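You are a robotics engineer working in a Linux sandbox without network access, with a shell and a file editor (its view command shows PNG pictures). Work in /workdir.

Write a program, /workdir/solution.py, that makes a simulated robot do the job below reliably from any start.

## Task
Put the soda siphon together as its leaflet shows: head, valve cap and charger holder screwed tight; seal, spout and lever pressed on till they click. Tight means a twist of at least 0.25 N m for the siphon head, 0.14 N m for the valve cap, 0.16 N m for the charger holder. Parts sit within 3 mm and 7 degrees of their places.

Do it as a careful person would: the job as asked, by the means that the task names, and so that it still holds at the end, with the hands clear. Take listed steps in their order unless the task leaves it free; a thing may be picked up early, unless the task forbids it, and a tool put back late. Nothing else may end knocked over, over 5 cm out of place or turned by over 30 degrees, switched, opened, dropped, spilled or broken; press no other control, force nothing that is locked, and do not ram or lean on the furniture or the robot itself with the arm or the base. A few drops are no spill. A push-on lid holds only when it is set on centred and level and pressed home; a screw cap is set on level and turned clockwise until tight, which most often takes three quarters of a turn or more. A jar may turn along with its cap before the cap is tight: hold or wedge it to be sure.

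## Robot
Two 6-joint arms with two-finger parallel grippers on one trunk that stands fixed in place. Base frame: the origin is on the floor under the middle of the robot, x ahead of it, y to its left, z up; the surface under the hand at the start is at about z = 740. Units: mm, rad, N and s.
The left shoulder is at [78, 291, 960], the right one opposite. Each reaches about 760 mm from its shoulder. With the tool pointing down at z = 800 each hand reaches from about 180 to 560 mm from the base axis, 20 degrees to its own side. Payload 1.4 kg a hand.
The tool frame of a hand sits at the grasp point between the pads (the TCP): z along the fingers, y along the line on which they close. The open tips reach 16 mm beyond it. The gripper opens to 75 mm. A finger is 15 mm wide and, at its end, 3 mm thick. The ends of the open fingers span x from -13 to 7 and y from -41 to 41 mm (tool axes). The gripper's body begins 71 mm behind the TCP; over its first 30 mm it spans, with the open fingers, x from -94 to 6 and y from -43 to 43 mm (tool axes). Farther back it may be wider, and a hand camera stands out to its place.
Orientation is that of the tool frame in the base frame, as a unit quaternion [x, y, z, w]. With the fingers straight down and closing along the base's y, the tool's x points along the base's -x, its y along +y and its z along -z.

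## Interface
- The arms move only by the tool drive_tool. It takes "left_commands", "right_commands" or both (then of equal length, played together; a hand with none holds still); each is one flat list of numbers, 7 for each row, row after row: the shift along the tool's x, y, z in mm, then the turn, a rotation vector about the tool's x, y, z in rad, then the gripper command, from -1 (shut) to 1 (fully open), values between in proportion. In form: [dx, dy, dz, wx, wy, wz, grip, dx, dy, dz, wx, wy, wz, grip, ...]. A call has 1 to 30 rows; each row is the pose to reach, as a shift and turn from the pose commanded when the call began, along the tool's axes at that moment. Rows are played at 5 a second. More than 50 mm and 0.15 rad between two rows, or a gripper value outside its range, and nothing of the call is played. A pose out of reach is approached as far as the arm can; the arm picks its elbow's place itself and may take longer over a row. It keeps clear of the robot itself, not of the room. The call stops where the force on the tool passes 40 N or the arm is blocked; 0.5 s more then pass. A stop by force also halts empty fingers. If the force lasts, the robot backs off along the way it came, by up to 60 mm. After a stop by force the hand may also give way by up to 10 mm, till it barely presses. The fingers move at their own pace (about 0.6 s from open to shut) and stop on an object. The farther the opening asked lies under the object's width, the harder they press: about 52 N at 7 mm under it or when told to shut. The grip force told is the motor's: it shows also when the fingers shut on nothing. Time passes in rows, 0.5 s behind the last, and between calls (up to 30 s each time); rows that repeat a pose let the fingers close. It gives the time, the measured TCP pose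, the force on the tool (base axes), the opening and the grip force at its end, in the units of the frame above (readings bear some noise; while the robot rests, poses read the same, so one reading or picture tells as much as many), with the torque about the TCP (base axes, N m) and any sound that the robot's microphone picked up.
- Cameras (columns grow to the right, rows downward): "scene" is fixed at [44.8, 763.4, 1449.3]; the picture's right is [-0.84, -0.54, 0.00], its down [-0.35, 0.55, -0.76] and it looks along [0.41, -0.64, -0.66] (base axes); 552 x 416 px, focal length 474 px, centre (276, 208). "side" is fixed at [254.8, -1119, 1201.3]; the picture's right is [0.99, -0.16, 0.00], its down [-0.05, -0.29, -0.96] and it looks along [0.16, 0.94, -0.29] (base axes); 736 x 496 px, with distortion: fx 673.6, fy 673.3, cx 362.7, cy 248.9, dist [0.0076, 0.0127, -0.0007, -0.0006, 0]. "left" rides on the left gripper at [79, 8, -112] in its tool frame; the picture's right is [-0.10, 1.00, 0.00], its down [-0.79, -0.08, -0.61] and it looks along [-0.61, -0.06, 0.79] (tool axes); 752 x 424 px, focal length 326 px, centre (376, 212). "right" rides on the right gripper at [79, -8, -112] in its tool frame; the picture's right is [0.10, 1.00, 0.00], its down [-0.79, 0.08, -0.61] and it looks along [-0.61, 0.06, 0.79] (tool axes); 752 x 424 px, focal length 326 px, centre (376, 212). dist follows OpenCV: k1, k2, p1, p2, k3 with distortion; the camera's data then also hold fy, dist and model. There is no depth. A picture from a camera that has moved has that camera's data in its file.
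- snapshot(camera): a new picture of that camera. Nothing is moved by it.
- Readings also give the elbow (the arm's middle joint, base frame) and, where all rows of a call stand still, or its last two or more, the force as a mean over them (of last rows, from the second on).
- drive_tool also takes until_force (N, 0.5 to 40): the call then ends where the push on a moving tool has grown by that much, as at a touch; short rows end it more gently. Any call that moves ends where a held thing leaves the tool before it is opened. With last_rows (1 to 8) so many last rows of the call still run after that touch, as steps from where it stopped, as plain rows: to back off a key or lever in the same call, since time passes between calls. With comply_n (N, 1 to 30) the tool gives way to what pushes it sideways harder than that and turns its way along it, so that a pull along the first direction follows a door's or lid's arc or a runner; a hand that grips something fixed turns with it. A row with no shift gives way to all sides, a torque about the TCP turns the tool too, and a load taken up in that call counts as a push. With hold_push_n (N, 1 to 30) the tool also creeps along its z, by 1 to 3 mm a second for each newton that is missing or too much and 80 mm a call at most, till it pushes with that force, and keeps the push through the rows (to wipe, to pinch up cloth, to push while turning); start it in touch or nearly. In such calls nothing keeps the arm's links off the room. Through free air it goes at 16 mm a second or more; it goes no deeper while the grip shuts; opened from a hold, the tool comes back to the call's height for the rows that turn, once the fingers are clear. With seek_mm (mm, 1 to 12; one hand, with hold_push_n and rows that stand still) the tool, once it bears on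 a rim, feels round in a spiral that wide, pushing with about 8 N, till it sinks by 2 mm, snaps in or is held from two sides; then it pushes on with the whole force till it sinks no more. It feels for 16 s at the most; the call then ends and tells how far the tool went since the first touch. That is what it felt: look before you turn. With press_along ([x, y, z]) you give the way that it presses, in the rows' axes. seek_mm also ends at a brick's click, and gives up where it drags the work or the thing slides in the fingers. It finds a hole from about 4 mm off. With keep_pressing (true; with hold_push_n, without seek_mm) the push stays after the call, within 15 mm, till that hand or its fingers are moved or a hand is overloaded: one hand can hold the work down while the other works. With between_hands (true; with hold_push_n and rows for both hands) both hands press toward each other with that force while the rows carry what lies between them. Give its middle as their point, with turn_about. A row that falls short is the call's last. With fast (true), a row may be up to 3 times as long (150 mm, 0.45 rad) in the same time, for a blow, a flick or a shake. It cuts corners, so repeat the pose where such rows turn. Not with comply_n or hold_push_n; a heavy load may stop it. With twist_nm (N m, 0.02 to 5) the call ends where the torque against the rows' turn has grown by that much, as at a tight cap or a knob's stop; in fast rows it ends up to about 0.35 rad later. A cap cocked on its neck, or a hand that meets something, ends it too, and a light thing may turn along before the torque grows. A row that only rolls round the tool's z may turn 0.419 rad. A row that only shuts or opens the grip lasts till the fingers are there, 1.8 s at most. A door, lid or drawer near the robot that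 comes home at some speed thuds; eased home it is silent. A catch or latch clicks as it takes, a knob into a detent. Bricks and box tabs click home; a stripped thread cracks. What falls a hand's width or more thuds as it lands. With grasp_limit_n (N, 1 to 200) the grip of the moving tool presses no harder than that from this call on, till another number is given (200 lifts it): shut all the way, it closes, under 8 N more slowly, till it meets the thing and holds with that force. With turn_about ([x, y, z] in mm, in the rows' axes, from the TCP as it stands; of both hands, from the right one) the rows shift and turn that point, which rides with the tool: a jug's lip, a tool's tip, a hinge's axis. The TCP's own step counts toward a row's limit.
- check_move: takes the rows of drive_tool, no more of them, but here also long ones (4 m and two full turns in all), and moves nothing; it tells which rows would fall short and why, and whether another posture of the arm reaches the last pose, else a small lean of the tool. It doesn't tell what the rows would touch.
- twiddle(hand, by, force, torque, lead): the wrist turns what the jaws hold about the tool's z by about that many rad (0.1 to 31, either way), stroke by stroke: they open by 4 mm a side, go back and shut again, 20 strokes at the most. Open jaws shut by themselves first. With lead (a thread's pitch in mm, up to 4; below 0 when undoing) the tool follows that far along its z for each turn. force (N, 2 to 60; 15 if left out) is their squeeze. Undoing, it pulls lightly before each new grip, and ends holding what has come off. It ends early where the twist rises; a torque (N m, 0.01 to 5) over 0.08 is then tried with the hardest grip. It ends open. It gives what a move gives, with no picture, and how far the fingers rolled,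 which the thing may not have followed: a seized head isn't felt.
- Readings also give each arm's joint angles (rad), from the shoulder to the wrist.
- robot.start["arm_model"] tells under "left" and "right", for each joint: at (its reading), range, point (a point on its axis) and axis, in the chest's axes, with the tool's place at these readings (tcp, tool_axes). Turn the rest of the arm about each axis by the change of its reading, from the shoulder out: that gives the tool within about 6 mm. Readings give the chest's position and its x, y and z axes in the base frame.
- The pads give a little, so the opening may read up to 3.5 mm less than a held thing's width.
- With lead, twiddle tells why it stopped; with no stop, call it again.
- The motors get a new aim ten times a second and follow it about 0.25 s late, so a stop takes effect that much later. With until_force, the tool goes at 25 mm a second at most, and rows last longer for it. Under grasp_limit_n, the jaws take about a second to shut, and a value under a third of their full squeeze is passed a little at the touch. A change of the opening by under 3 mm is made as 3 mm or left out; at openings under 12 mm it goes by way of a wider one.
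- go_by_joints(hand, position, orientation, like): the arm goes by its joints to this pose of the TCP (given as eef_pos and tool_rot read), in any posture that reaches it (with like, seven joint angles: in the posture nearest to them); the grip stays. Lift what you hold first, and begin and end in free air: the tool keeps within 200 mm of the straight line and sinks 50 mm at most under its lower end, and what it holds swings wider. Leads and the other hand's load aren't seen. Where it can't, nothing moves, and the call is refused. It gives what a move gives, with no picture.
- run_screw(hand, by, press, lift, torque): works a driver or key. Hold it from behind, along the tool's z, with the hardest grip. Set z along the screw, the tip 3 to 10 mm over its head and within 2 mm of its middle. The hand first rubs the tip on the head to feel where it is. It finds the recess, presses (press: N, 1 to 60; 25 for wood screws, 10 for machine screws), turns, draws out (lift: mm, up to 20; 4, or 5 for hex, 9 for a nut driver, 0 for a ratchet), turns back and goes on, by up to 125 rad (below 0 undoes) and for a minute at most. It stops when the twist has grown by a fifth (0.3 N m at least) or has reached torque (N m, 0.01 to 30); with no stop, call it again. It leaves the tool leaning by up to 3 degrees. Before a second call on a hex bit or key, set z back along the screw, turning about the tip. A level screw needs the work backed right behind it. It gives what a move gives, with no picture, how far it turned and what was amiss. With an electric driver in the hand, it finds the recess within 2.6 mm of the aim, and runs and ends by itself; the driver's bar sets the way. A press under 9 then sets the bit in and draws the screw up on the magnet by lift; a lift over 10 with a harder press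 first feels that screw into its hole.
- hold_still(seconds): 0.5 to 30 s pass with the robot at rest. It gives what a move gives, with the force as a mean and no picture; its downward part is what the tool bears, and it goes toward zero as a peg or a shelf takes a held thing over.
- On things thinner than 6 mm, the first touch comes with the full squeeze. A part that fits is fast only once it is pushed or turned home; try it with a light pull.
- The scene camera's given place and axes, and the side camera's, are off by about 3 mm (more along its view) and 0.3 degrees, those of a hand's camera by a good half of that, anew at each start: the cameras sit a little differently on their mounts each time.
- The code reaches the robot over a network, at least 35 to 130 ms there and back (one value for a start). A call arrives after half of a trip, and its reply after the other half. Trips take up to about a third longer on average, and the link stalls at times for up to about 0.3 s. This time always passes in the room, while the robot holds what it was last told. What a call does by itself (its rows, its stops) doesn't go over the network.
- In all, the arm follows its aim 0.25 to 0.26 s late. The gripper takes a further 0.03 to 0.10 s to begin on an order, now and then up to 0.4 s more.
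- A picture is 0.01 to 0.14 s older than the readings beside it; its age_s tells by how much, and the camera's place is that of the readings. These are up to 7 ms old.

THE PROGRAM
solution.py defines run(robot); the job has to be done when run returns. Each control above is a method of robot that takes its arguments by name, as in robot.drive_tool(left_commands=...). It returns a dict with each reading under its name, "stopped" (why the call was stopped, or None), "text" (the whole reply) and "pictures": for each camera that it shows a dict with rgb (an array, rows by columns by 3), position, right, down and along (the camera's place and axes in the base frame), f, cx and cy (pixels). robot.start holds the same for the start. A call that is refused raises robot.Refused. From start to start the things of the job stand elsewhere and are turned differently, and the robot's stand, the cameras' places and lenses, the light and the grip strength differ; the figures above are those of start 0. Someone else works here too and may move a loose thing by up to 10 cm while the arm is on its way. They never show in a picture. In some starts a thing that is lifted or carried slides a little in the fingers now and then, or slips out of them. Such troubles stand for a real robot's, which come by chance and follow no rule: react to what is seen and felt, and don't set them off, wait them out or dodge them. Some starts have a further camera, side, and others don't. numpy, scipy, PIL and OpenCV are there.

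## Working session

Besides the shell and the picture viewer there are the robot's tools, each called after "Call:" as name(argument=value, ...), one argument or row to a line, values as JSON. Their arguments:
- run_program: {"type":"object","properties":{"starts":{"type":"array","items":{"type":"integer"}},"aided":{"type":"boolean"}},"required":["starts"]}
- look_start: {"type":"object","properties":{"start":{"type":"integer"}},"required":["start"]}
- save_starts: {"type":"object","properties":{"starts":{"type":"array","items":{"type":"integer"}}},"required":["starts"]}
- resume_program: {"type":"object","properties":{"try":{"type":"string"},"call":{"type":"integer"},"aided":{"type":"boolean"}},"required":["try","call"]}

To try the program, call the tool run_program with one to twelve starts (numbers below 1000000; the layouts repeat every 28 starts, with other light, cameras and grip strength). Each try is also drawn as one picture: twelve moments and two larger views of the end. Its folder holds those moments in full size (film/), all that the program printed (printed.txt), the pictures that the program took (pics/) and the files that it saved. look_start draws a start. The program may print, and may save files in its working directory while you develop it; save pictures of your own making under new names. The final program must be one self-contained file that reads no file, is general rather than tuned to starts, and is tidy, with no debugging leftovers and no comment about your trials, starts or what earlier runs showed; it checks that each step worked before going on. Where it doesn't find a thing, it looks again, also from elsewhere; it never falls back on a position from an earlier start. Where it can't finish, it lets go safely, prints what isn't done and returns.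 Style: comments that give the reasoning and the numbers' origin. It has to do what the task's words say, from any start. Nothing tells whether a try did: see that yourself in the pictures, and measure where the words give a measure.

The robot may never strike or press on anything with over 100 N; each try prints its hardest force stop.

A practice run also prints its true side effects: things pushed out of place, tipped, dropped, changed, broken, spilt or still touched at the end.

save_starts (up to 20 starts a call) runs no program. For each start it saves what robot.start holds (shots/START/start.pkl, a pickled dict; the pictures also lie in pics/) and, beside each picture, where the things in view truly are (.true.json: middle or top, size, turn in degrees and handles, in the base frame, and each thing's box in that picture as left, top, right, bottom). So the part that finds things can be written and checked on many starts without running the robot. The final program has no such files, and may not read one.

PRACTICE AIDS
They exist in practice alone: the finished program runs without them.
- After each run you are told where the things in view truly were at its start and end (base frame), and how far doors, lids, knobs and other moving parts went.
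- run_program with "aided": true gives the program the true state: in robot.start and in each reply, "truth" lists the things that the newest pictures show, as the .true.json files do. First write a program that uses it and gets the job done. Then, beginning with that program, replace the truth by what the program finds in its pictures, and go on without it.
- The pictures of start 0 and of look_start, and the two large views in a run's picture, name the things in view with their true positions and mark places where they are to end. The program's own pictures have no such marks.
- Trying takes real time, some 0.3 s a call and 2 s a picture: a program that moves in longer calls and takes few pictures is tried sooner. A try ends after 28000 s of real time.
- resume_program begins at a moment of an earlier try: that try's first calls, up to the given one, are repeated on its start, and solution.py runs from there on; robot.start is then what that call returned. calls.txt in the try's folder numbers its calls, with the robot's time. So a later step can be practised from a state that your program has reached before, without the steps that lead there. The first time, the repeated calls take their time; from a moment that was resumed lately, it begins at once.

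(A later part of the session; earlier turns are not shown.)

View /workdir/view/a.png

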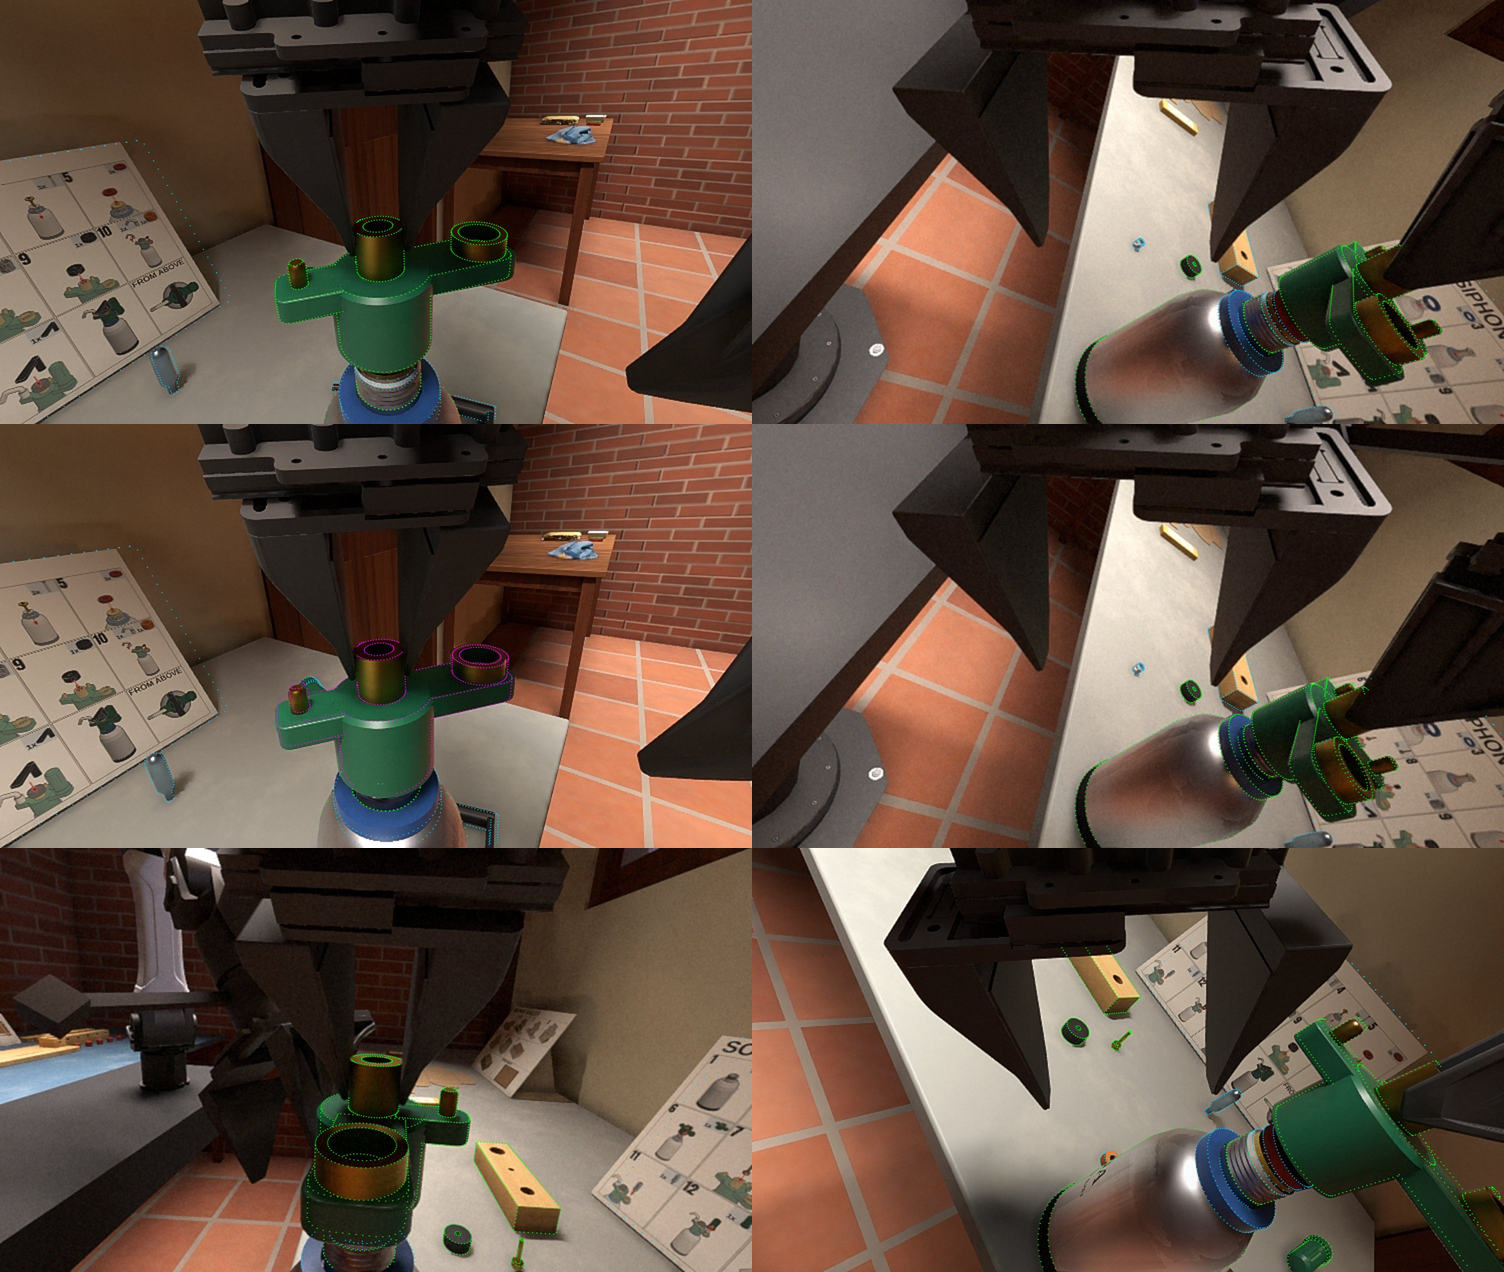

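```bash
cd /workdir; wc -l src/*.py; cat src/i_skills.py
```

```text
   280 src/a_geometry.py
    84 src/b_parts.py
   141 src/c_arm.py
   134 src/d_belief.py
   219 src/e_pictures.py
   299 src/f_sight.py
   203 src/g_motion.py
   320 src/h_plans.py
   381 src/i_skills.py
   200 src/j_fasten.py
   124 src/k_job.py
    92 src/z_debug.py
  2477 total


# ---------------------------------------------------------------------------
# Looking, picking up and setting down
# ---------------------------------------------------------------------------

def aimed(hand, x, y, z, yaw, lean):
    """A tool pose of the left hand, or its mirror image for the right one."""
    return shift(x, SIDE[hand] * y, z) @ turn("z", SIDE[hand] * yaw) @ turn("y", -lean) @ DOWN


# These six views of each hand cover the table in reach, and their turns show the wrist's errors.
SURVEY = [(290, 190, 1010, 0, -2), (380, 220, 1030, 0, 14), (470, 220, 1050, 0, 30), (400, 90, 1000, 80, 0),
          (430, 330, 1000, -80, 0), (330, 300, 995, 90, -12)]
PARKED = (300, 430, 1030, 30, 14)
SQUEEZE = {"bottle": 200, "gasket": 10, "seal": 4, "spring": 10}  # N; rubber and the spring would give


class Hands(Planner):
    def __init__(self, robot):
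        super().__init__(robot)
        self.held = dict.fromkeys(SIDE)  # the Hold that each hand grips

    def load(self, hand):
        return next((name for name in self.things() if self.parent[name] == hand), None)

    def look(self, hands, *wanted):
        """Takes pictures and learns from all in them. Tells which things were seen in place and which missed."""
        pictures, seen = [self.snap(hand) for hand in hands], {}
        for name in wanted:
            if name not in SPINS and self.parent[name] == "head":
                self.find_swing(name, pictures)
        for picture in pictures:
            for name, there in self.see(picture, wanted).items():
                seen[name] = there or seen.get(name, False)
        return seen

    def miss(self, name):
        self.strayed.add(name)
        return Trouble(f"the {name} isn't where it was")

    def park(self, hand):
        goal = aimed(hand, *PARKED)
        if np.linalg.norm(gap(self.pose(hand), goal)[:3]) > 30:
            self.travel(hand, goal)

    def survey(self):
        """Pictures of the whole table. Every survey after the first takes them from a little elsewhere."""
        pictures, aside = [], np.array([40, 60, 15, 25, 5]) * bool(self.support)
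        for hand in SIDE:
            self.park(hand)
        for hand in [hand for hand in SIDE if not self.held[hand]]:
            self.grip[hand] = OPEN
            for view in SURVEY:
                goal = aimed(hand, *(view + aside * self.chance.uniform(-1, 1, 5)))
                q = self.posture(hand, goal)
                if leeway(q) > 0 and Room(self, hand).clearance(goal, q, OPEN, True) > 20:
                    self.travel(hand, goal)
                    pictures.append(self.snap(hand))
                    self.see_fingers(pictures[-1])
                    self.see(pictures[-1], [])
            self.park(hand)
        return pictures

    def close_views(self, hand, spot, radius):
        """Goes on to each of two views of a spot that lie at a wide angle."""
        across = None
        self.park(OTHER[hand])
        self.grip[hand] = OPEN
        for _ in range(2):
            if (view := self.viewpoint(hand, spot, radius, across)) is not None:
                self.travel(hand, view)
                yield
                across = spot - self.pose(hand + " eye")[:3, 3]

    def free_hand(self, spot):
        hand = "left" if spot[1] > 0 else "right"
        return OTHER[hand] if self.held[hand] else hand

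    def inspect(self, name):
        """Seeks a thing in close pictures of where it was thought to be."""
        self.strayed.add(name)
        spot, pictures = apply(self.pose(name), SHAPES[name].middle), []
        hand, stack = self.free_hand(spot), name in self.parent.values()
        for _ in self.close_views(hand, spot + 40 * stack * UP, SHAPES[name].radius):
            pictures.append(self.snap(hand))
            self.see(pictures[-1], [])
        if pictures and stack:
            self.find_siphon(pictures)
        elif pictures:
            self.find(pictures, [name], spot)

    def seek(self, name):
        """Looks for a thing where it last was, then all over the table. What shows but faintly gets a close look."""
        if name in self.parent:
            self.inspect(name)
        if name in self.strayed and name not in self.parent.values():
            self.find(self.survey(), [name])
            if name not in self.strayed and self.support[name] < 0.6:
                self.inspect(name)
        if name in self.strayed:
            if not self.parent.get(name):
                raise Trouble(f"the {name} is nowhere to be seen")
            self.strayed.remove(name)  # it hasn't fallen off the siphon, so it is still on there

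    def begin(self):
        """Finds all things on the table."""
        for hand in SIDE:
            x, y, z = self.read[hand][:3, 3]
            if z < 985 and self.floor > TABLE:
                self.slide(hand, pose((min(x, 400), y, 990), self.read[hand]))
        if self.floor > TABLE:
            pictures = self.survey()
            # The boldest things set the cameras right. The leaflet comes next, as its print may pass for a small part.
            self.find(pictures, list(CUES)[:7])
            if "bottle" in self.strayed:
                raise Trouble("the bottle is nowhere to be seen")
            self.find_leaflet(pictures)
            self.find_table(pictures)
            self.find(pictures)
            self.floor = TABLE
        for name in SEATS:
            if name in self.strayed or self.support[name] < 0.5:
                self.seek(name)
                self.support[name] = 1

    def close_in(self, name, hand, T, opening, stops):
        """Brings a hand to the pose T on a thing, looking anew when it is so many mm from there."""
        anchors = {name} | ({"head"} if self.parent[name] == "head" else set())
        for back in stops:
            self.slide(hand, self.pose(name) @ T @ shift(z=-back))
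            self.unsettle(name, 1 + back / 12)
            seen = self.look([hand], *anchors)
            if {seen[anchor] for anchor in anchors if anchor in seen} == {False}:
                raise self.miss(self.root(name))
            self.grip[hand] = opening
        goal = self.pose(name) @ T
        self.slide(hand, goal, 8)
        self.settle(hand, goal, within=0.7)

    def squeeze(self, name, hand, width, force):
        self.fingers(hand, 0, grasp_limit_n=force)
        if not self.grips(hand, width):
            raise self.miss(self.root(name))

    def grips(self, hand, width):
        """Whether the fingers have stopped on something so wide. The pads give by up to 3.5 mm."""
        return max(width - 5, 0.6) < self.opening[hand] < width + 3

    def pick(self, name, grasp):
        hand, lift = grasp.hand, 25
        if self.parent[name]:
            lift = max(SEATS[name].entry + HOVER - self.height(name), 5)
        self.park(OTHER[hand])
        self.grip[hand] = OPEN
        self.travel(hand, self.pose(name) @ grasp.T @ shift(z=-BACK))
        self.close_in(name, hand, grasp.T, grasp.opening, (BACK, 18))
        self.squeeze(name, hand, grasp.hold.width, SQUEEZE.get(name, 30))
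        # The pads centre the part between them and set its sides along them.
        pads = pose(apply(self.pose(name), grasp.hold.frame[:3, 3]), self.pose(hand))
        off = apply(inv(self.pose(hand)), pads[:3, 3])[1]
        self.hang(name, hand, pose(-off * pads[:3, 1]) @ self.pose(name), pads, (1, 0, 1, 1, 1, 1),
                  sigmas((0.5, 0.2, 0.5), (0.5, 1.5, 0.5)))
        self.held[hand] = grasp.hold
        goal = shift(z=lift) @ self.pose(hand)
        self.slide(hand, goal, 8)
        self.settle(hand, goal, within=6)  # a load makes the wrist sag
        self.look([hand], name)

    def aim(self, kind, name, T):
        """The pose, spun as suits the arm, in which to leave a held part at a station; None if there is none."""
        hand, grasp = self.parent[name], inv(self.local[name])
        family = Family(self.held[hand], 0, spins(10 if name in SPINS else 360) @ grasp)
        _, best = kind(self, {hand: Room(self, hand, OTHER[hand])}, name, T, [family], 0.2).best(hand, 0)
        return None if best is None else T @ best @ inv(grasp)

    def let_go(self, name, parent, T, spread, play):
        hand = self.parent[name]
        self.fingers(hand, self.held[hand].width + 2 * play)
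        self.add(name, parent, inv(self.pose(parent)) @ T, spread)
        self.held[hand] = None

    def set_down(self, name, T=None):
        """Puts a held thing on the table: at a pose if that can be done, else wherever it can."""
        anywhere = (resting(name, tilt, *spot, degrees)
                    for spot in itertools.islice(self.free_spots(name, SHAPES[name].radius), 6)
                    for tilt in RESTS[name] for degrees in range(0, 360, 30))
        aims = (self.aim(OnTable, name, T) for T in itertools.chain([] if T is None else [T], anywhere))
        hand, T = self.parent[name], next((T for T in aims if T is not None), None)
        if T is None:
            raise Trouble(f"the {name} can't be set down")
        self.park(OTHER[hand])
        self.travel(hand, shift(z=25) @ T @ inv(self.local[name]))
        self.unsettle(name)
        self.look([hand], name)
        goal = shift(z=4) @ T @ inv(self.local[name])
        self.slide(hand, goal, 8)
        self.step(hand, (0, 0, TABLE - 1 - apply(self.pose(name), SHAPES[name].skin)[:, 2].min()), 1.5)
        off = gap(T, self.pose(name))[:3]
        if np.linalg.norm(off) > 8 or apply(self.pose(name), SHAPES[name].skin)[:, 2].min() > TABLE + 3:
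            self.vacant &= np.linalg.norm(PLACES - T[:2, 3], axis=2) > 30
            self.step(hand, 30 * UP)
            raise Trouble(f"the {name} doesn't come down on the table")
        T = pose(off * (1, 1, 0)) @ T
        self.let_go(name, None, T, resting_spread(name, T, 4, 4), PLAY)
        self.withdraw(hand, BACK)
        self.loosen(hand, sigmas(2, 0.3))
        if not self.look([hand], name).get(name):
            self.seek(name)

    def hemmed(self, spot):
        """How many of the parts round a spot no hand could take, each in its turn, if the bottle stood there."""
        start, names, count = self.local["bottle"], list(SEATS), 0
        self.local["bottle"] = shift(*spot, TABLE)
        for k, name in enumerate(names):
            if math.dist(self.pose(name)[:2, 3], spot) < 250:
                count += OnTable(self, self.rooms(*names[:k]), name, self.pose(name), families(name)).least() > 7
        self.local["bottle"] = start
        return count

    def move_bottle(self):
        """Stands the bottle where both arms can work on it, and it is in the way of as little as may be."""
        if self.parent["bottle"]:
            return self.set_down("bottle")
        rooms, kinds = self.rooms(), families("bottle")
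        here = OnTable(self, rooms, "bottle", self.pose("bottle"), kinds)
        for spot in sorted(itertools.islice(self.free_spots("bottle", 45), 4), key=self.hemmed):
            if np.linalg.norm(spot - here.T[:2, 3]) < 25:
                return
            there = OnTable(self, rooms, "bottle", shift(*spot, TABLE), kinds)
            if grasp := transfer(here, there):
                self.pick("bottle", grasp)
                return self.set_down("bottle", there.T)

    def fetch(self, name):
        """Takes a part in hand so that it can be fitted, by way of the table if need be."""
        for _ in range(3):
            grasp, stop = self.plan(name)
            if grasp is None:
                grasp, stop = self.plan(name, 0.45)
            if grasp is None:
                self.strayed.add(name)  # it may not lie quite as it seemed to
                raise Trouble(f"there is no way to take the {name}")
            self.pick(name, grasp)
            if stop is None:
                return
            self.set_down(name, stop.T)
        raise Trouble(f"the {name} doesn't come to lie as it should")


# ---------------------------------------------------------------------------
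# Fitting the parts
# ---------------------------------------------------------------------------

class Fitter(Hands):
    def __init__(self, robot):
        super().__init__(robot)
        self.seated, self.done = set(), []  # parts that are on their seats, and those that need nothing more

    def tool_for(self, name, height, aside=(0, 0, 0), spun=None):
        """The tool's pose that has the held part above its seat."""
        seat = self.seat(name)
        if name in SPINS:
            seat = seat @ turn("z", heading((inv(seat) @ (self.pose(name) if spun is None else spun))[:3, 0]))
        return pose(aside) @ seat @ shift(z=height) @ inv(self.local[name])

    def watch(self, hand, spot, drop):
        """Brings the other hand's camera to see a spot from the side, leaving this hand room to go down."""
        other = OTHER[hand]
        view = self.viewpoint(other, spot, 12, spot - self.pose(hand + " eye")[:3, 3], drop)
        if view is not None:
            self.grip[other] = OPEN
            self.travel(other, view)

    def carry(self, name):
        """Takes a held part to just above its entry, with the other hand watching."""
        hand, entry, T = self.parent[name], SEATS[name].entry, self.aim(OnSeat, name, self.seat(name))
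        if T is None:
            self.set_down(name)
            raise Trouble(f"the {name} can't be fitted as it was held")
        self.park(OTHER[hand])
        self.travel(hand, self.tool_for(name, entry + HOVER + 3, spun=T))
        self.watch(hand, apply(T, (0, 0, entry + 3)), self.height(name))

    def sight(self, name, doubt):
        """Looks with both cameras at a held part and its seat, which may both have moved a little."""
        hand, base = self.parent[name], SEATS[name].parent
        for share in (doubt, 4):
            self.unsettle(name, share)
            self.unsettle(base, share / 2)
            seen = self.look([hand, OTHER[hand]], name, base)
            if seen.get(name, True) and seen.get(base, True):
                return
        if not seen.get(base, True):
            raise self.miss("bottle")
        raise Trouble(f"the {name} has turned in the fingers")

    def lower(self, name, goal, aside):
        """Lowers a held part towards a height above its seat; tells whether it got there.

        The arm is a spring of 1 to 3 N/mm, so a part that is caught shows as a lag behind the command. Short steps
        keep that lag, and the push, small.
        """
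        hand, lag = self.parent[name], -1.0  # friction alone takes up a millimetre when the arm turns back
        while (now := self.height(name)) > goal + 0.7:
            way = gap(self.pose(name), self.seat(name))[:3] + aside
            down = min(2.5 if now > SEATS[name].entry - 16 or lag > 1 else 8, max(now - goal, 1.5))
            self.step(hand, (*np.clip(0.4 * way[:2], -0.5, 0.5), -down), max(down / 3, 1.3))
            lag = max(lag + down - (now - self.height(name)), 0)
            if lag > 2.8:
                return False
        return True

    def insert(self, name):
        """Pecks at a seat till the part goes in as far as the fingers allow.

        The closest fits have 0.4 mm of play, and both the pictures and each move are off by about as much. So a
        part that is caught is lifted a little and tried again close by, in a widening pattern.
        """
        hand, level = self.parent[name], SEATS[name].entry
        self.sight(name, 1.5)
        self.slide(hand, self.tool_for(name, level + HOVER), 6)
        for peck in range(20):
            aside = 0.25 * math.sqrt(peck) * turn("z", 137.5 * peck)[:3, 0]
            if peck % 5 == 0:
                self.slide(hand, self.tool_for(name, level + 4), 4)
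                self.sight(name, 0.5 if peck else 0.2)
            self.slide(hand, self.tool_for(name, level + 3, aside), 4)
            self.settle(hand, self.tool_for(name, level + 2, aside), self.local[name][:3, 3])
            goal = release_height(name, inv(self.local[name]), self.held[hand].width) + 1
            if self.lower(name, goal, aside):
                # A light part may have been pushed up between the pads instead.
                self.sight(name, 1)
                if self.height(name) < goal + 2.5:
                    return
            level = min(self.height(name) + 0.5, SEATS[name].entry)
        raise Trouble(f"the {name} doesn't go in")

    def proud(self, name):
        """How far above its seat a part stands that has been set on but not yet fastened."""
        return 0 if name in CLICKS and self.clicked else SEATS[name].loose

    def release(self, name):
        """Lets a part go in its seat, and checks that it stays there."""
        hand = self.parent[name]
        T = self.tool_for(name, self.proud(name)) @ self.local[name]
        # A spout or lever droops by 6 degrees on its pin, and may swing on it.
        spread = sigmas((0.7, 0.7, 2), (1.5, 1.5, 3) if name in SPINS else (2, 5, 0))
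        self.let_go(name, SEATS[name].parent, T, np.diag(spread ** 2), 3)
        self.withdraw(hand, 35)
        self.check(name, [hand, OTHER[hand]])

    def sits(self, name, hands):
        """Whether a part is seen to be set on as it should, or is hidden in its seat."""
        def looks():
            if hands:
                yield hands
                self.loosen(name, sigmas((1.5, 1.5, 5), 5))
                yield hands
            spot = apply(self.seat(name), (0, 0, SEATS[name].entry))
            hand = self.free_hand(spot)
            for _ in self.close_views(hand, spot, 15):
                yield [hand]

        seen = None
        for cameras in looks():
            seen = self.look(cameras, name, SEATS[name].parent).get(name)
            off = inv(self.seat(name)) @ self.pose(name)
            # A part on its way home is no worse off than one that has just been set on.
            if (seen is not False and np.abs(off[:2, 3]).max() < 2.7 and -2.7 < off[2, 3] < self.proud(name) + 2.7
                    and angle(off[:3, 2], UP) < (5 if name in SPINS else 12)):
                self.seated.add(name)
                return True
        self.seated.discard(name)
        if not seen:
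            self.strayed.add(name)
        return False

    def check(self, name, hands):
        if not self.sits(name, hands):
            raise Trouble(f"the {name} doesn't sit as it should")
```

```bash
cd /workdir; cat src/j_fasten.py src/k_job.py
```

```text
# ---------------------------------------------------------------------------
# Screwing and pressing
# ---------------------------------------------------------------------------

# Where each screwed part is gripped, and the twist (N m) that the task asks for.
THREADS = {"head": (Hold(shift(z=53), 22.4), 0.25), "cap": (Hold(shift(z=11), 32), 0.14),
           "holder": (Hold(shift(z=62), 29.6), 0.16)}
# Where each part that clicks is pressed. Spout and lever are gripped, since they lock at whatever bearing they have
# when they click. The seal ends flush with its ring, so the fingertips, 10 mm apart, just bear on it.
CLICKS = {"spout": Hold(shift(z=13), 15.4, False), "seal": Hold(shift(z=9.7), 10), "lever": Hold(shift(z=39), 15.8, False)}


def from_above(middle, degrees, lean, depth):
    """Tool poses that lean about the pads' line, with the fingertips so deep beyond a point."""
    return pose(middle) @ np.array([turn("z", a) for a in degrees]) @ turn("y", -lean) @ DOWN @ shift(-1, 0, depth - 16)


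class Fastener(Fitter):
    def downward(self, hand, force):
        """A push from the fingertips that ends well within the bottle's foot, and so can't tip it."""
        way = self.pose("bottle")[:3, 3] - apply(self.pose(hand), (0, 0, 12))
        return force * unit(way * (0.7, 0.7, 1))

    def stroke(self, name, degrees=None):
        """The cost, hand, first tool pose on the seat, and sweep of the best stroke that turns a screwed part.

        With degrees, it is the whole siphon that is to turn so far, with this part for a handle.
        """
        hold, options = THREADS[name][0], []
        middle = apply(self.seat(name) @ shift(z=self.height(name) if name in self.seated else 0), hold.frame[:3, 3])
        axis = self.pose("bottle")[:3, 3] if degrees else middle
        sweeps = np.arange(0, min(degrees or 150, 150) + 10, 10)
        turns = pose(axis) @ np.array([turn("z", -a) for a in sweeps]) @ pose(-axis)
        for hand, room in self.rooms(name).items():
            for lean in (10, 15, 20, 25, 35):
                firsts = from_above(middle, range(0, 360, 10), lean, 8)
                poses = turns[:, None] @ firsts
                postures = self.posture(hand, np.array([poses, shift(z=-10) @ poses, poses @ shift(z=-20)]))
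                free = leeway(postures).min(axis=0) > 0.08
                clear = [within and room.clearance(T, q, hold.width + 2 * PLAY) > 3
                         for T, q, within in zip(firsts, postures[0, 0], free[0])]
                free &= [np.roll(clear, 0 if degrees else k) for k in range(len(sweeps))]
                sweep = 10 * free.cumprod(axis=0).sum(axis=0) - 10
                if sweep.max() >= min(40, sweeps[-1]):
                    first = np.flatnonzero(sweep == sweep.max())
                    options.append(((sweeps[-1] - sweep.max()) / 30 + lean / 15, hand,
                                    inv(self.seat(name)) @ firsts[first[len(first) // 2]], sweep.max()))
        return min(options, key=lambda option: option[0], default=(np.inf, None, None, 0))

    def reach(self, name, hand, T, opening):
        """Takes a hand to 20 mm short of a pose on the siphon."""
        if hand is None:
            raise Trouble(f"no hand can get at the {name}")
        self.park(OTHER[hand])
        self.grip[hand] = opening
        self.travel(hand, self.seat(name) @ T @ shift(z=-20))

    def turn_siphon(self, degrees):
        """Turns the siphon clockwise on the table by its topmost screwed part, which can't come loose that way."""
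        name = [name for name in THREADS if name in self.done][-1]
        width = THREADS[name][0].width
        while degrees > 7:
            _, hand, T, sweep = self.stroke(name, degrees)
            self.reach(name, hand, T, width + 2 * PLAY)
            self.close_in(name, hand, inv(self.pose(name)) @ self.seat(name) @ T, width + 2 * PLAY, (20,))
            self.squeeze(name, hand, width, 200)
            before = self.pose("head")
            turned = self.spin(hand, self.pose("bottle")[:3, 3], min(sweep, degrees))
            self.local["bottle"] = self.local["bottle"] @ turn("z", -turned)
            self.fingers(hand, width + 2 * PLAY)
            self.withdraw(hand, 25)
            self.loosen("bottle", sigmas((3, 3, 0), (0, 0, 5)))
            seen = self.look([hand], name, "head")
            if not (seen.get(name) or seen.get("head")):
                raise self.miss("bottle")
            degrees -= max((-heading((inv(before) @ self.pose("head"))[:3, 0]) + 20) % 360 - 20, 5)

    def screw(self, name):
        """Screws a part down, stroke by stroke. All three threads take three turns."""
        (hold, torque), seat = THREADS[name], SEATS[name]
        _, hand, T, sweep = self.stroke(name)
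        self.reach(name, hand, T, hold.width + 2 * PLAY)
        first, total = (self.seat(name) @ T)[:3, :3], 0
        while total < 1500:
            middle = apply(self.pose(name), hold.frame[:3, 3])
            grasp = inv(self.pose(name)) @ pose(middle, first) @ shift(-1, 0, 8 - 16)
            self.close_in(name, hand, grasp, hold.width + 2 * PLAY, (0,) if total else (20, 0))
            self.squeeze(name, hand, hold.width, 200)
            # Pressed on the table, the bottle stands a twist of 0.025 N m for each newton.
            self.bear(hand, self.downward(hand, 12))
            middle = apply(self.pose(name), hold.frame[:3, 3])
            turned, tight = self.spin(hand, middle, sweep, twist_nm=0.15), False
            if self.last["stopped"]:
                more, tight = self.tighten(hand, middle, torque)
                turned += more
            self.bear(hand, np.zeros(3))
            self.fingers(hand, hold.width + 2 * PLAY)
            sunk = min(seat.loose * turned / 1080, self.height(name))
            self.local[name] = self.local[name] @ shift(z=-sunk) @ turn("z", -turned)
            self.loosen(name, sigmas((0, 0, 0.3), (0, 0, 5)))
            self.unsettle(name, 3 if tight else 2)
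            if tight:
                self.withdraw(hand, 25)
            self.look([hand], name, "head")
            if tight and self.height(name) < seat.loose / 2:
                return
            if tight:
                raise Trouble(f"the {name} jams before it is home")
            self.spin(hand, middle, -turned)
            total += max(turned, 30)
        self.seated.discard(name)
        raise Trouble(f"the thread of the {name} doesn't take")

    def tighten(self, hand, middle, torque):
        """Twists in small steps up to twice the torque. Tells how far that went and whether the torque was reached.

        The joints' friction puts up to 0.15 N m into the reading, and the bottle turns along before it can do harm.
        """
        self.bear(hand, self.downward(hand, 7 + 55 * torque))
        turned, most = 0, 0
        for _ in range(8):
            turned += self.spin(hand, middle, 2)
            most = max(most, self.last[hand + "_ft_torque"][2])
            if most > 2 * torque + 0.1:
                break
        turned += self.spin(hand, middle, -2)
        return turned, most > torque + 0.15

    def pressing(self, name):
        """The cost, hand and tool pose on the seat that suit pressing a part home."""
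        hold, options = CLICKS[name], []
        middle = apply(self.seat(name), hold.frame[:3, 3])
        bearings = np.arange(0, 360, 15 if hold.round else 180) + heading(self.seat(name)[:3, 0])
        poses = np.concatenate([from_above(middle, bearings, lean, 0) for lean in range(-15, 36, 5)])
        poses = poses @ (shift(x=-0.3) if hold.round else shift(z=7))
        line = unit((self.pose("bottle")[:3, 3] - middle) * (0.7, 0.7, 1))
        for hand, room in self.rooms(name).items():
            postures = self.posture(hand, np.array([poses, shift(z=-15) @ poses, poses @ shift(z=-25)]))
            # The wrist is soft, so it had best lie on the line of the push.
            wrists = poses[:, :3] @ np.r_[-WRIST_TO_TCP, 1] - middle
            costs = strain(postures, 0.1).max(axis=0) + np.linalg.norm(np.cross(wrists, line), axis=1) / 25
            opening = hold.width + (0 if hold.round else 2 * PLAY)
            cost, index = cheapest(costs + self.whim(len(costs)), lambda k: crowding(
                room.clearance(shift(z=4) @ poses[k], postures[0, k], opening)), 20)
            if index is not None:
                options.append((cost, hand, inv(self.seat(name)) @ poses[index]))
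        return min(options, key=lambda option: option[0], default=(np.inf, None, None))

    def press(self, name):
        hold, (_, hand, T) = CLICKS[name], self.pressing(name)
        opening = hold.width + (0 if hold.round else 2 * PLAY)
        self.reach(name, hand, T, opening)
        self.watch(hand, apply(self.pose(name), hold.frame[:3, 3]), 25)
        self.unsettle(name, 2)
        self.look([hand, OTHER[hand]], name, "head")
        if hold.round:
            above = shift(z=self.height(name) + 3)
            self.close_in(name, hand, inv(self.pose(name)) @ self.seat(name) @ above @ T, opening, (4,))
            self.step(hand, -3 * UP, 1)
        else:
            self.close_in(name, hand, T, opening, (8,))
            self.squeeze(name, hand, hold.width, 200)
            self.straighten(name, hand)
        self.push(hand)
        self.fingers(hand, opening)
        self.withdraw(hand, 25)
        if self.clicked:
            self.local[name] = self.local[name] @ shift(z=-self.height(name))
        self.loosen(name, sigmas((0.2, 0.2, 1.5), 2))
        self.unsettle(name, 2)
        if not self.clicked:
            self.check(name, [hand, OTHER[hand]])
            raise Trouble(f"the {name} doesn't click")
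        self.look([hand, OTHER[hand]], name, "head")

    def straighten(self, name, hand):
        """Sets a gripped part upright on its pin and turns it to its bearing."""
        for _ in range(5):
            self.loosen(name, sigmas(0.2, 2))
            self.unsettle(name, 0.5)
            seen = self.look([hand, OTHER[hand]], name, "head").get(name)
            off = gap(self.pose(name), self.seat(name)) * (0, 0, 0, 1, 1, 1)
            if seen and np.abs(off / sigmas(1, (3, 3, 1.5))).max() < 1:
                return
            straight = nudge(self.pose(name), off)
            self.slide(hand, straight @ inv(self.pose(name)) @ self.pose(hand), 4)
            self.local[name] = inv(self.pose("head")) @ straight
        raise Trouble(f"the {name} doesn't come to point the right way")

    def push(self, hand):
        """Pushes ever harder till something clicks, staying under the robot's force stop at 40 N."""
        start, way = apply(self.pose(hand), (0, 0, 16)), self.downward(hand, 1)
        for force in range(6, 60, 3):
            reply = self.bear(hand, force * way)
            slid = np.linalg.norm((apply(self.pose(hand), (0, 0, 16)) - start)[:2]) > 12
            if self.clicked or slid or reply["stopped"] or np.linalg.norm(reply[hand + "_ft_force"]) > 37:
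                break
        self.bear(hand, np.zeros(3))


# ---------------------------------------------------------------------------
# The job
# ---------------------------------------------------------------------------

TRIES = 7  # for each step


class Job(Fastener):
    def effort(self, name):
        """The cost of what is still to do with a part, as the siphon now stands."""
        cost = self.stroke(name)[0] if name in THREADS else self.pressing(name)[0] if name in CLICKS else 0
        if name in self.seated:
            return cost
        rooms, kinds = self.rooms(name), families(name)
        here, seat = OnTable(self, rooms, name, self.pose(name), kinds), OnSeat(self, rooms, name, self.seat(name), kinds)
        # A grasp that can't be had where the part lies can be had after setting it down elsewhere,
        # and what can't be fastened as it stands may yet be after another turn.
        return seat.least(np.minimum(here.rough, np.minimum.reduceat(here.bias(), here.starts[:-1]) + 4)) + min(cost, 12)

    def orient(self, name):
        """Turns the siphon so that a seat off its axis lies well for the hands."""
        if not SEATS[name].T[:2, 3].any():
            return
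        start, turns = self.local["bottle"], np.arange(0, 360, 30)

        def turned(index, reckon):
            self.local["bottle"] = start @ turn("z", -turns[index])
            return reckon(name)

        costs = (turns > 0) * 2 + turns / 180 + [turned(index, self.effort) for index in range(len(turns))]
        _, index = cheapest(costs, lambda index: 0 if name in self.seated or turned(index, self.plan)[0] else 50, 6)
        self.local["bottle"] = start
        if index:
            self.turn_siphon(turns[index])

    def mount(self, name):
        if self.parent[name] == SEATS[name].parent and name not in self.seated:
            self.sits(name, [])
        if self.parent[name] in SIDE and self.setbacks % 3 == 2:
            self.set_down(name)  # a new grasp may do better
        if name not in self.seated:
            if self.parent[name] not in SIDE:
                self.orient(name)
                self.fetch(name)
            self.carry(name)
            self.insert(name)
            self.release(name)
        if name in THREADS or (name in CLICKS and not self.clicked):
            if self.effort(name) > 8:
                self.orient(name)
            (self.screw if name in THREADS else self.press)(name)
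        self.done.append(name)

    def back_off(self):
        """Ends any push, and takes the hands out of the work."""
        for hand in SIDE:
            name = self.load(hand)
            if self.force[hand].any():
                self.bear(hand, np.zeros(3))
            if name:
                self.fingers(hand, 0)
                if not self.grips(hand, self.held[hand].width):
                    T = resting(name, RESTS[name][0], *self.pose(name)[:2, 3], 0)
                    self.add(name, None, T, resting_spread(name, T, 5, 5))
                    self.strayed.add(name)
                    self.held[hand] = name = None
            if name in SEATS and np.linalg.norm(gap(self.pose(name), self.seat(name))[:2]) < 15:
                self.slide(hand, shift(z=max(SEATS[name].entry + HOVER - self.height(name), 0)) @ self.pose(hand), 6)
            elif not name and Room(self, hand).clearance_at(self.q[hand]) < 15:
                self.fingers(hand, self.opening[hand] + PLAY)
                self.withdraw(hand, BACK)

    def recover(self):
        """Finds again what has strayed. Setbacks that go on may come from the siphon having been moved."""
        if self.setbacks % 3 == 0 and "bottle" in self.parent.values():
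            self.strayed.add("bottle")
        for name in self.things():
            if name in self.strayed:
                self.seek(name)

    def attempt(self, step, *args):
        """Does a step, starting over from where things stand after each setback."""
        for self.setbacks in range(TRIES):
            try:
                if self.setbacks:
                    self.back_off()
                    if step != self.finish:
                        self.recover()
                return step(*args)
            except (Trouble, self.robot.Refused) as trouble:
                print(f"Setback: {trouble}.")
        raise Trouble("too many setbacks")

    def finish(self):
        """Leaves both hands empty and clear of everything."""
        self.back_off()
        for hand in SIDE:
            if name := self.load(hand):
                self.set_down(name)
        for hand in SIDE:
            self.grip[hand] = OPEN
            self.park(hand)

    def work(self):
        self.attempt(self.begin)
        self.attempt(self.move_bottle)
        for name in SEATS:
            self.clicked = False
            self.attempt(self.mount, name)


def run(robot):
    job = Job(robot)
    try:
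        job.work()
        print("The siphon is put together.")
    except Trouble:
        print("Not done:", ", ".join(name for name in SEATS if name not in job.done))
    try:
        job.attempt(job.finish)
    except Trouble:
        print("Not done: taking the hands clear.")
```

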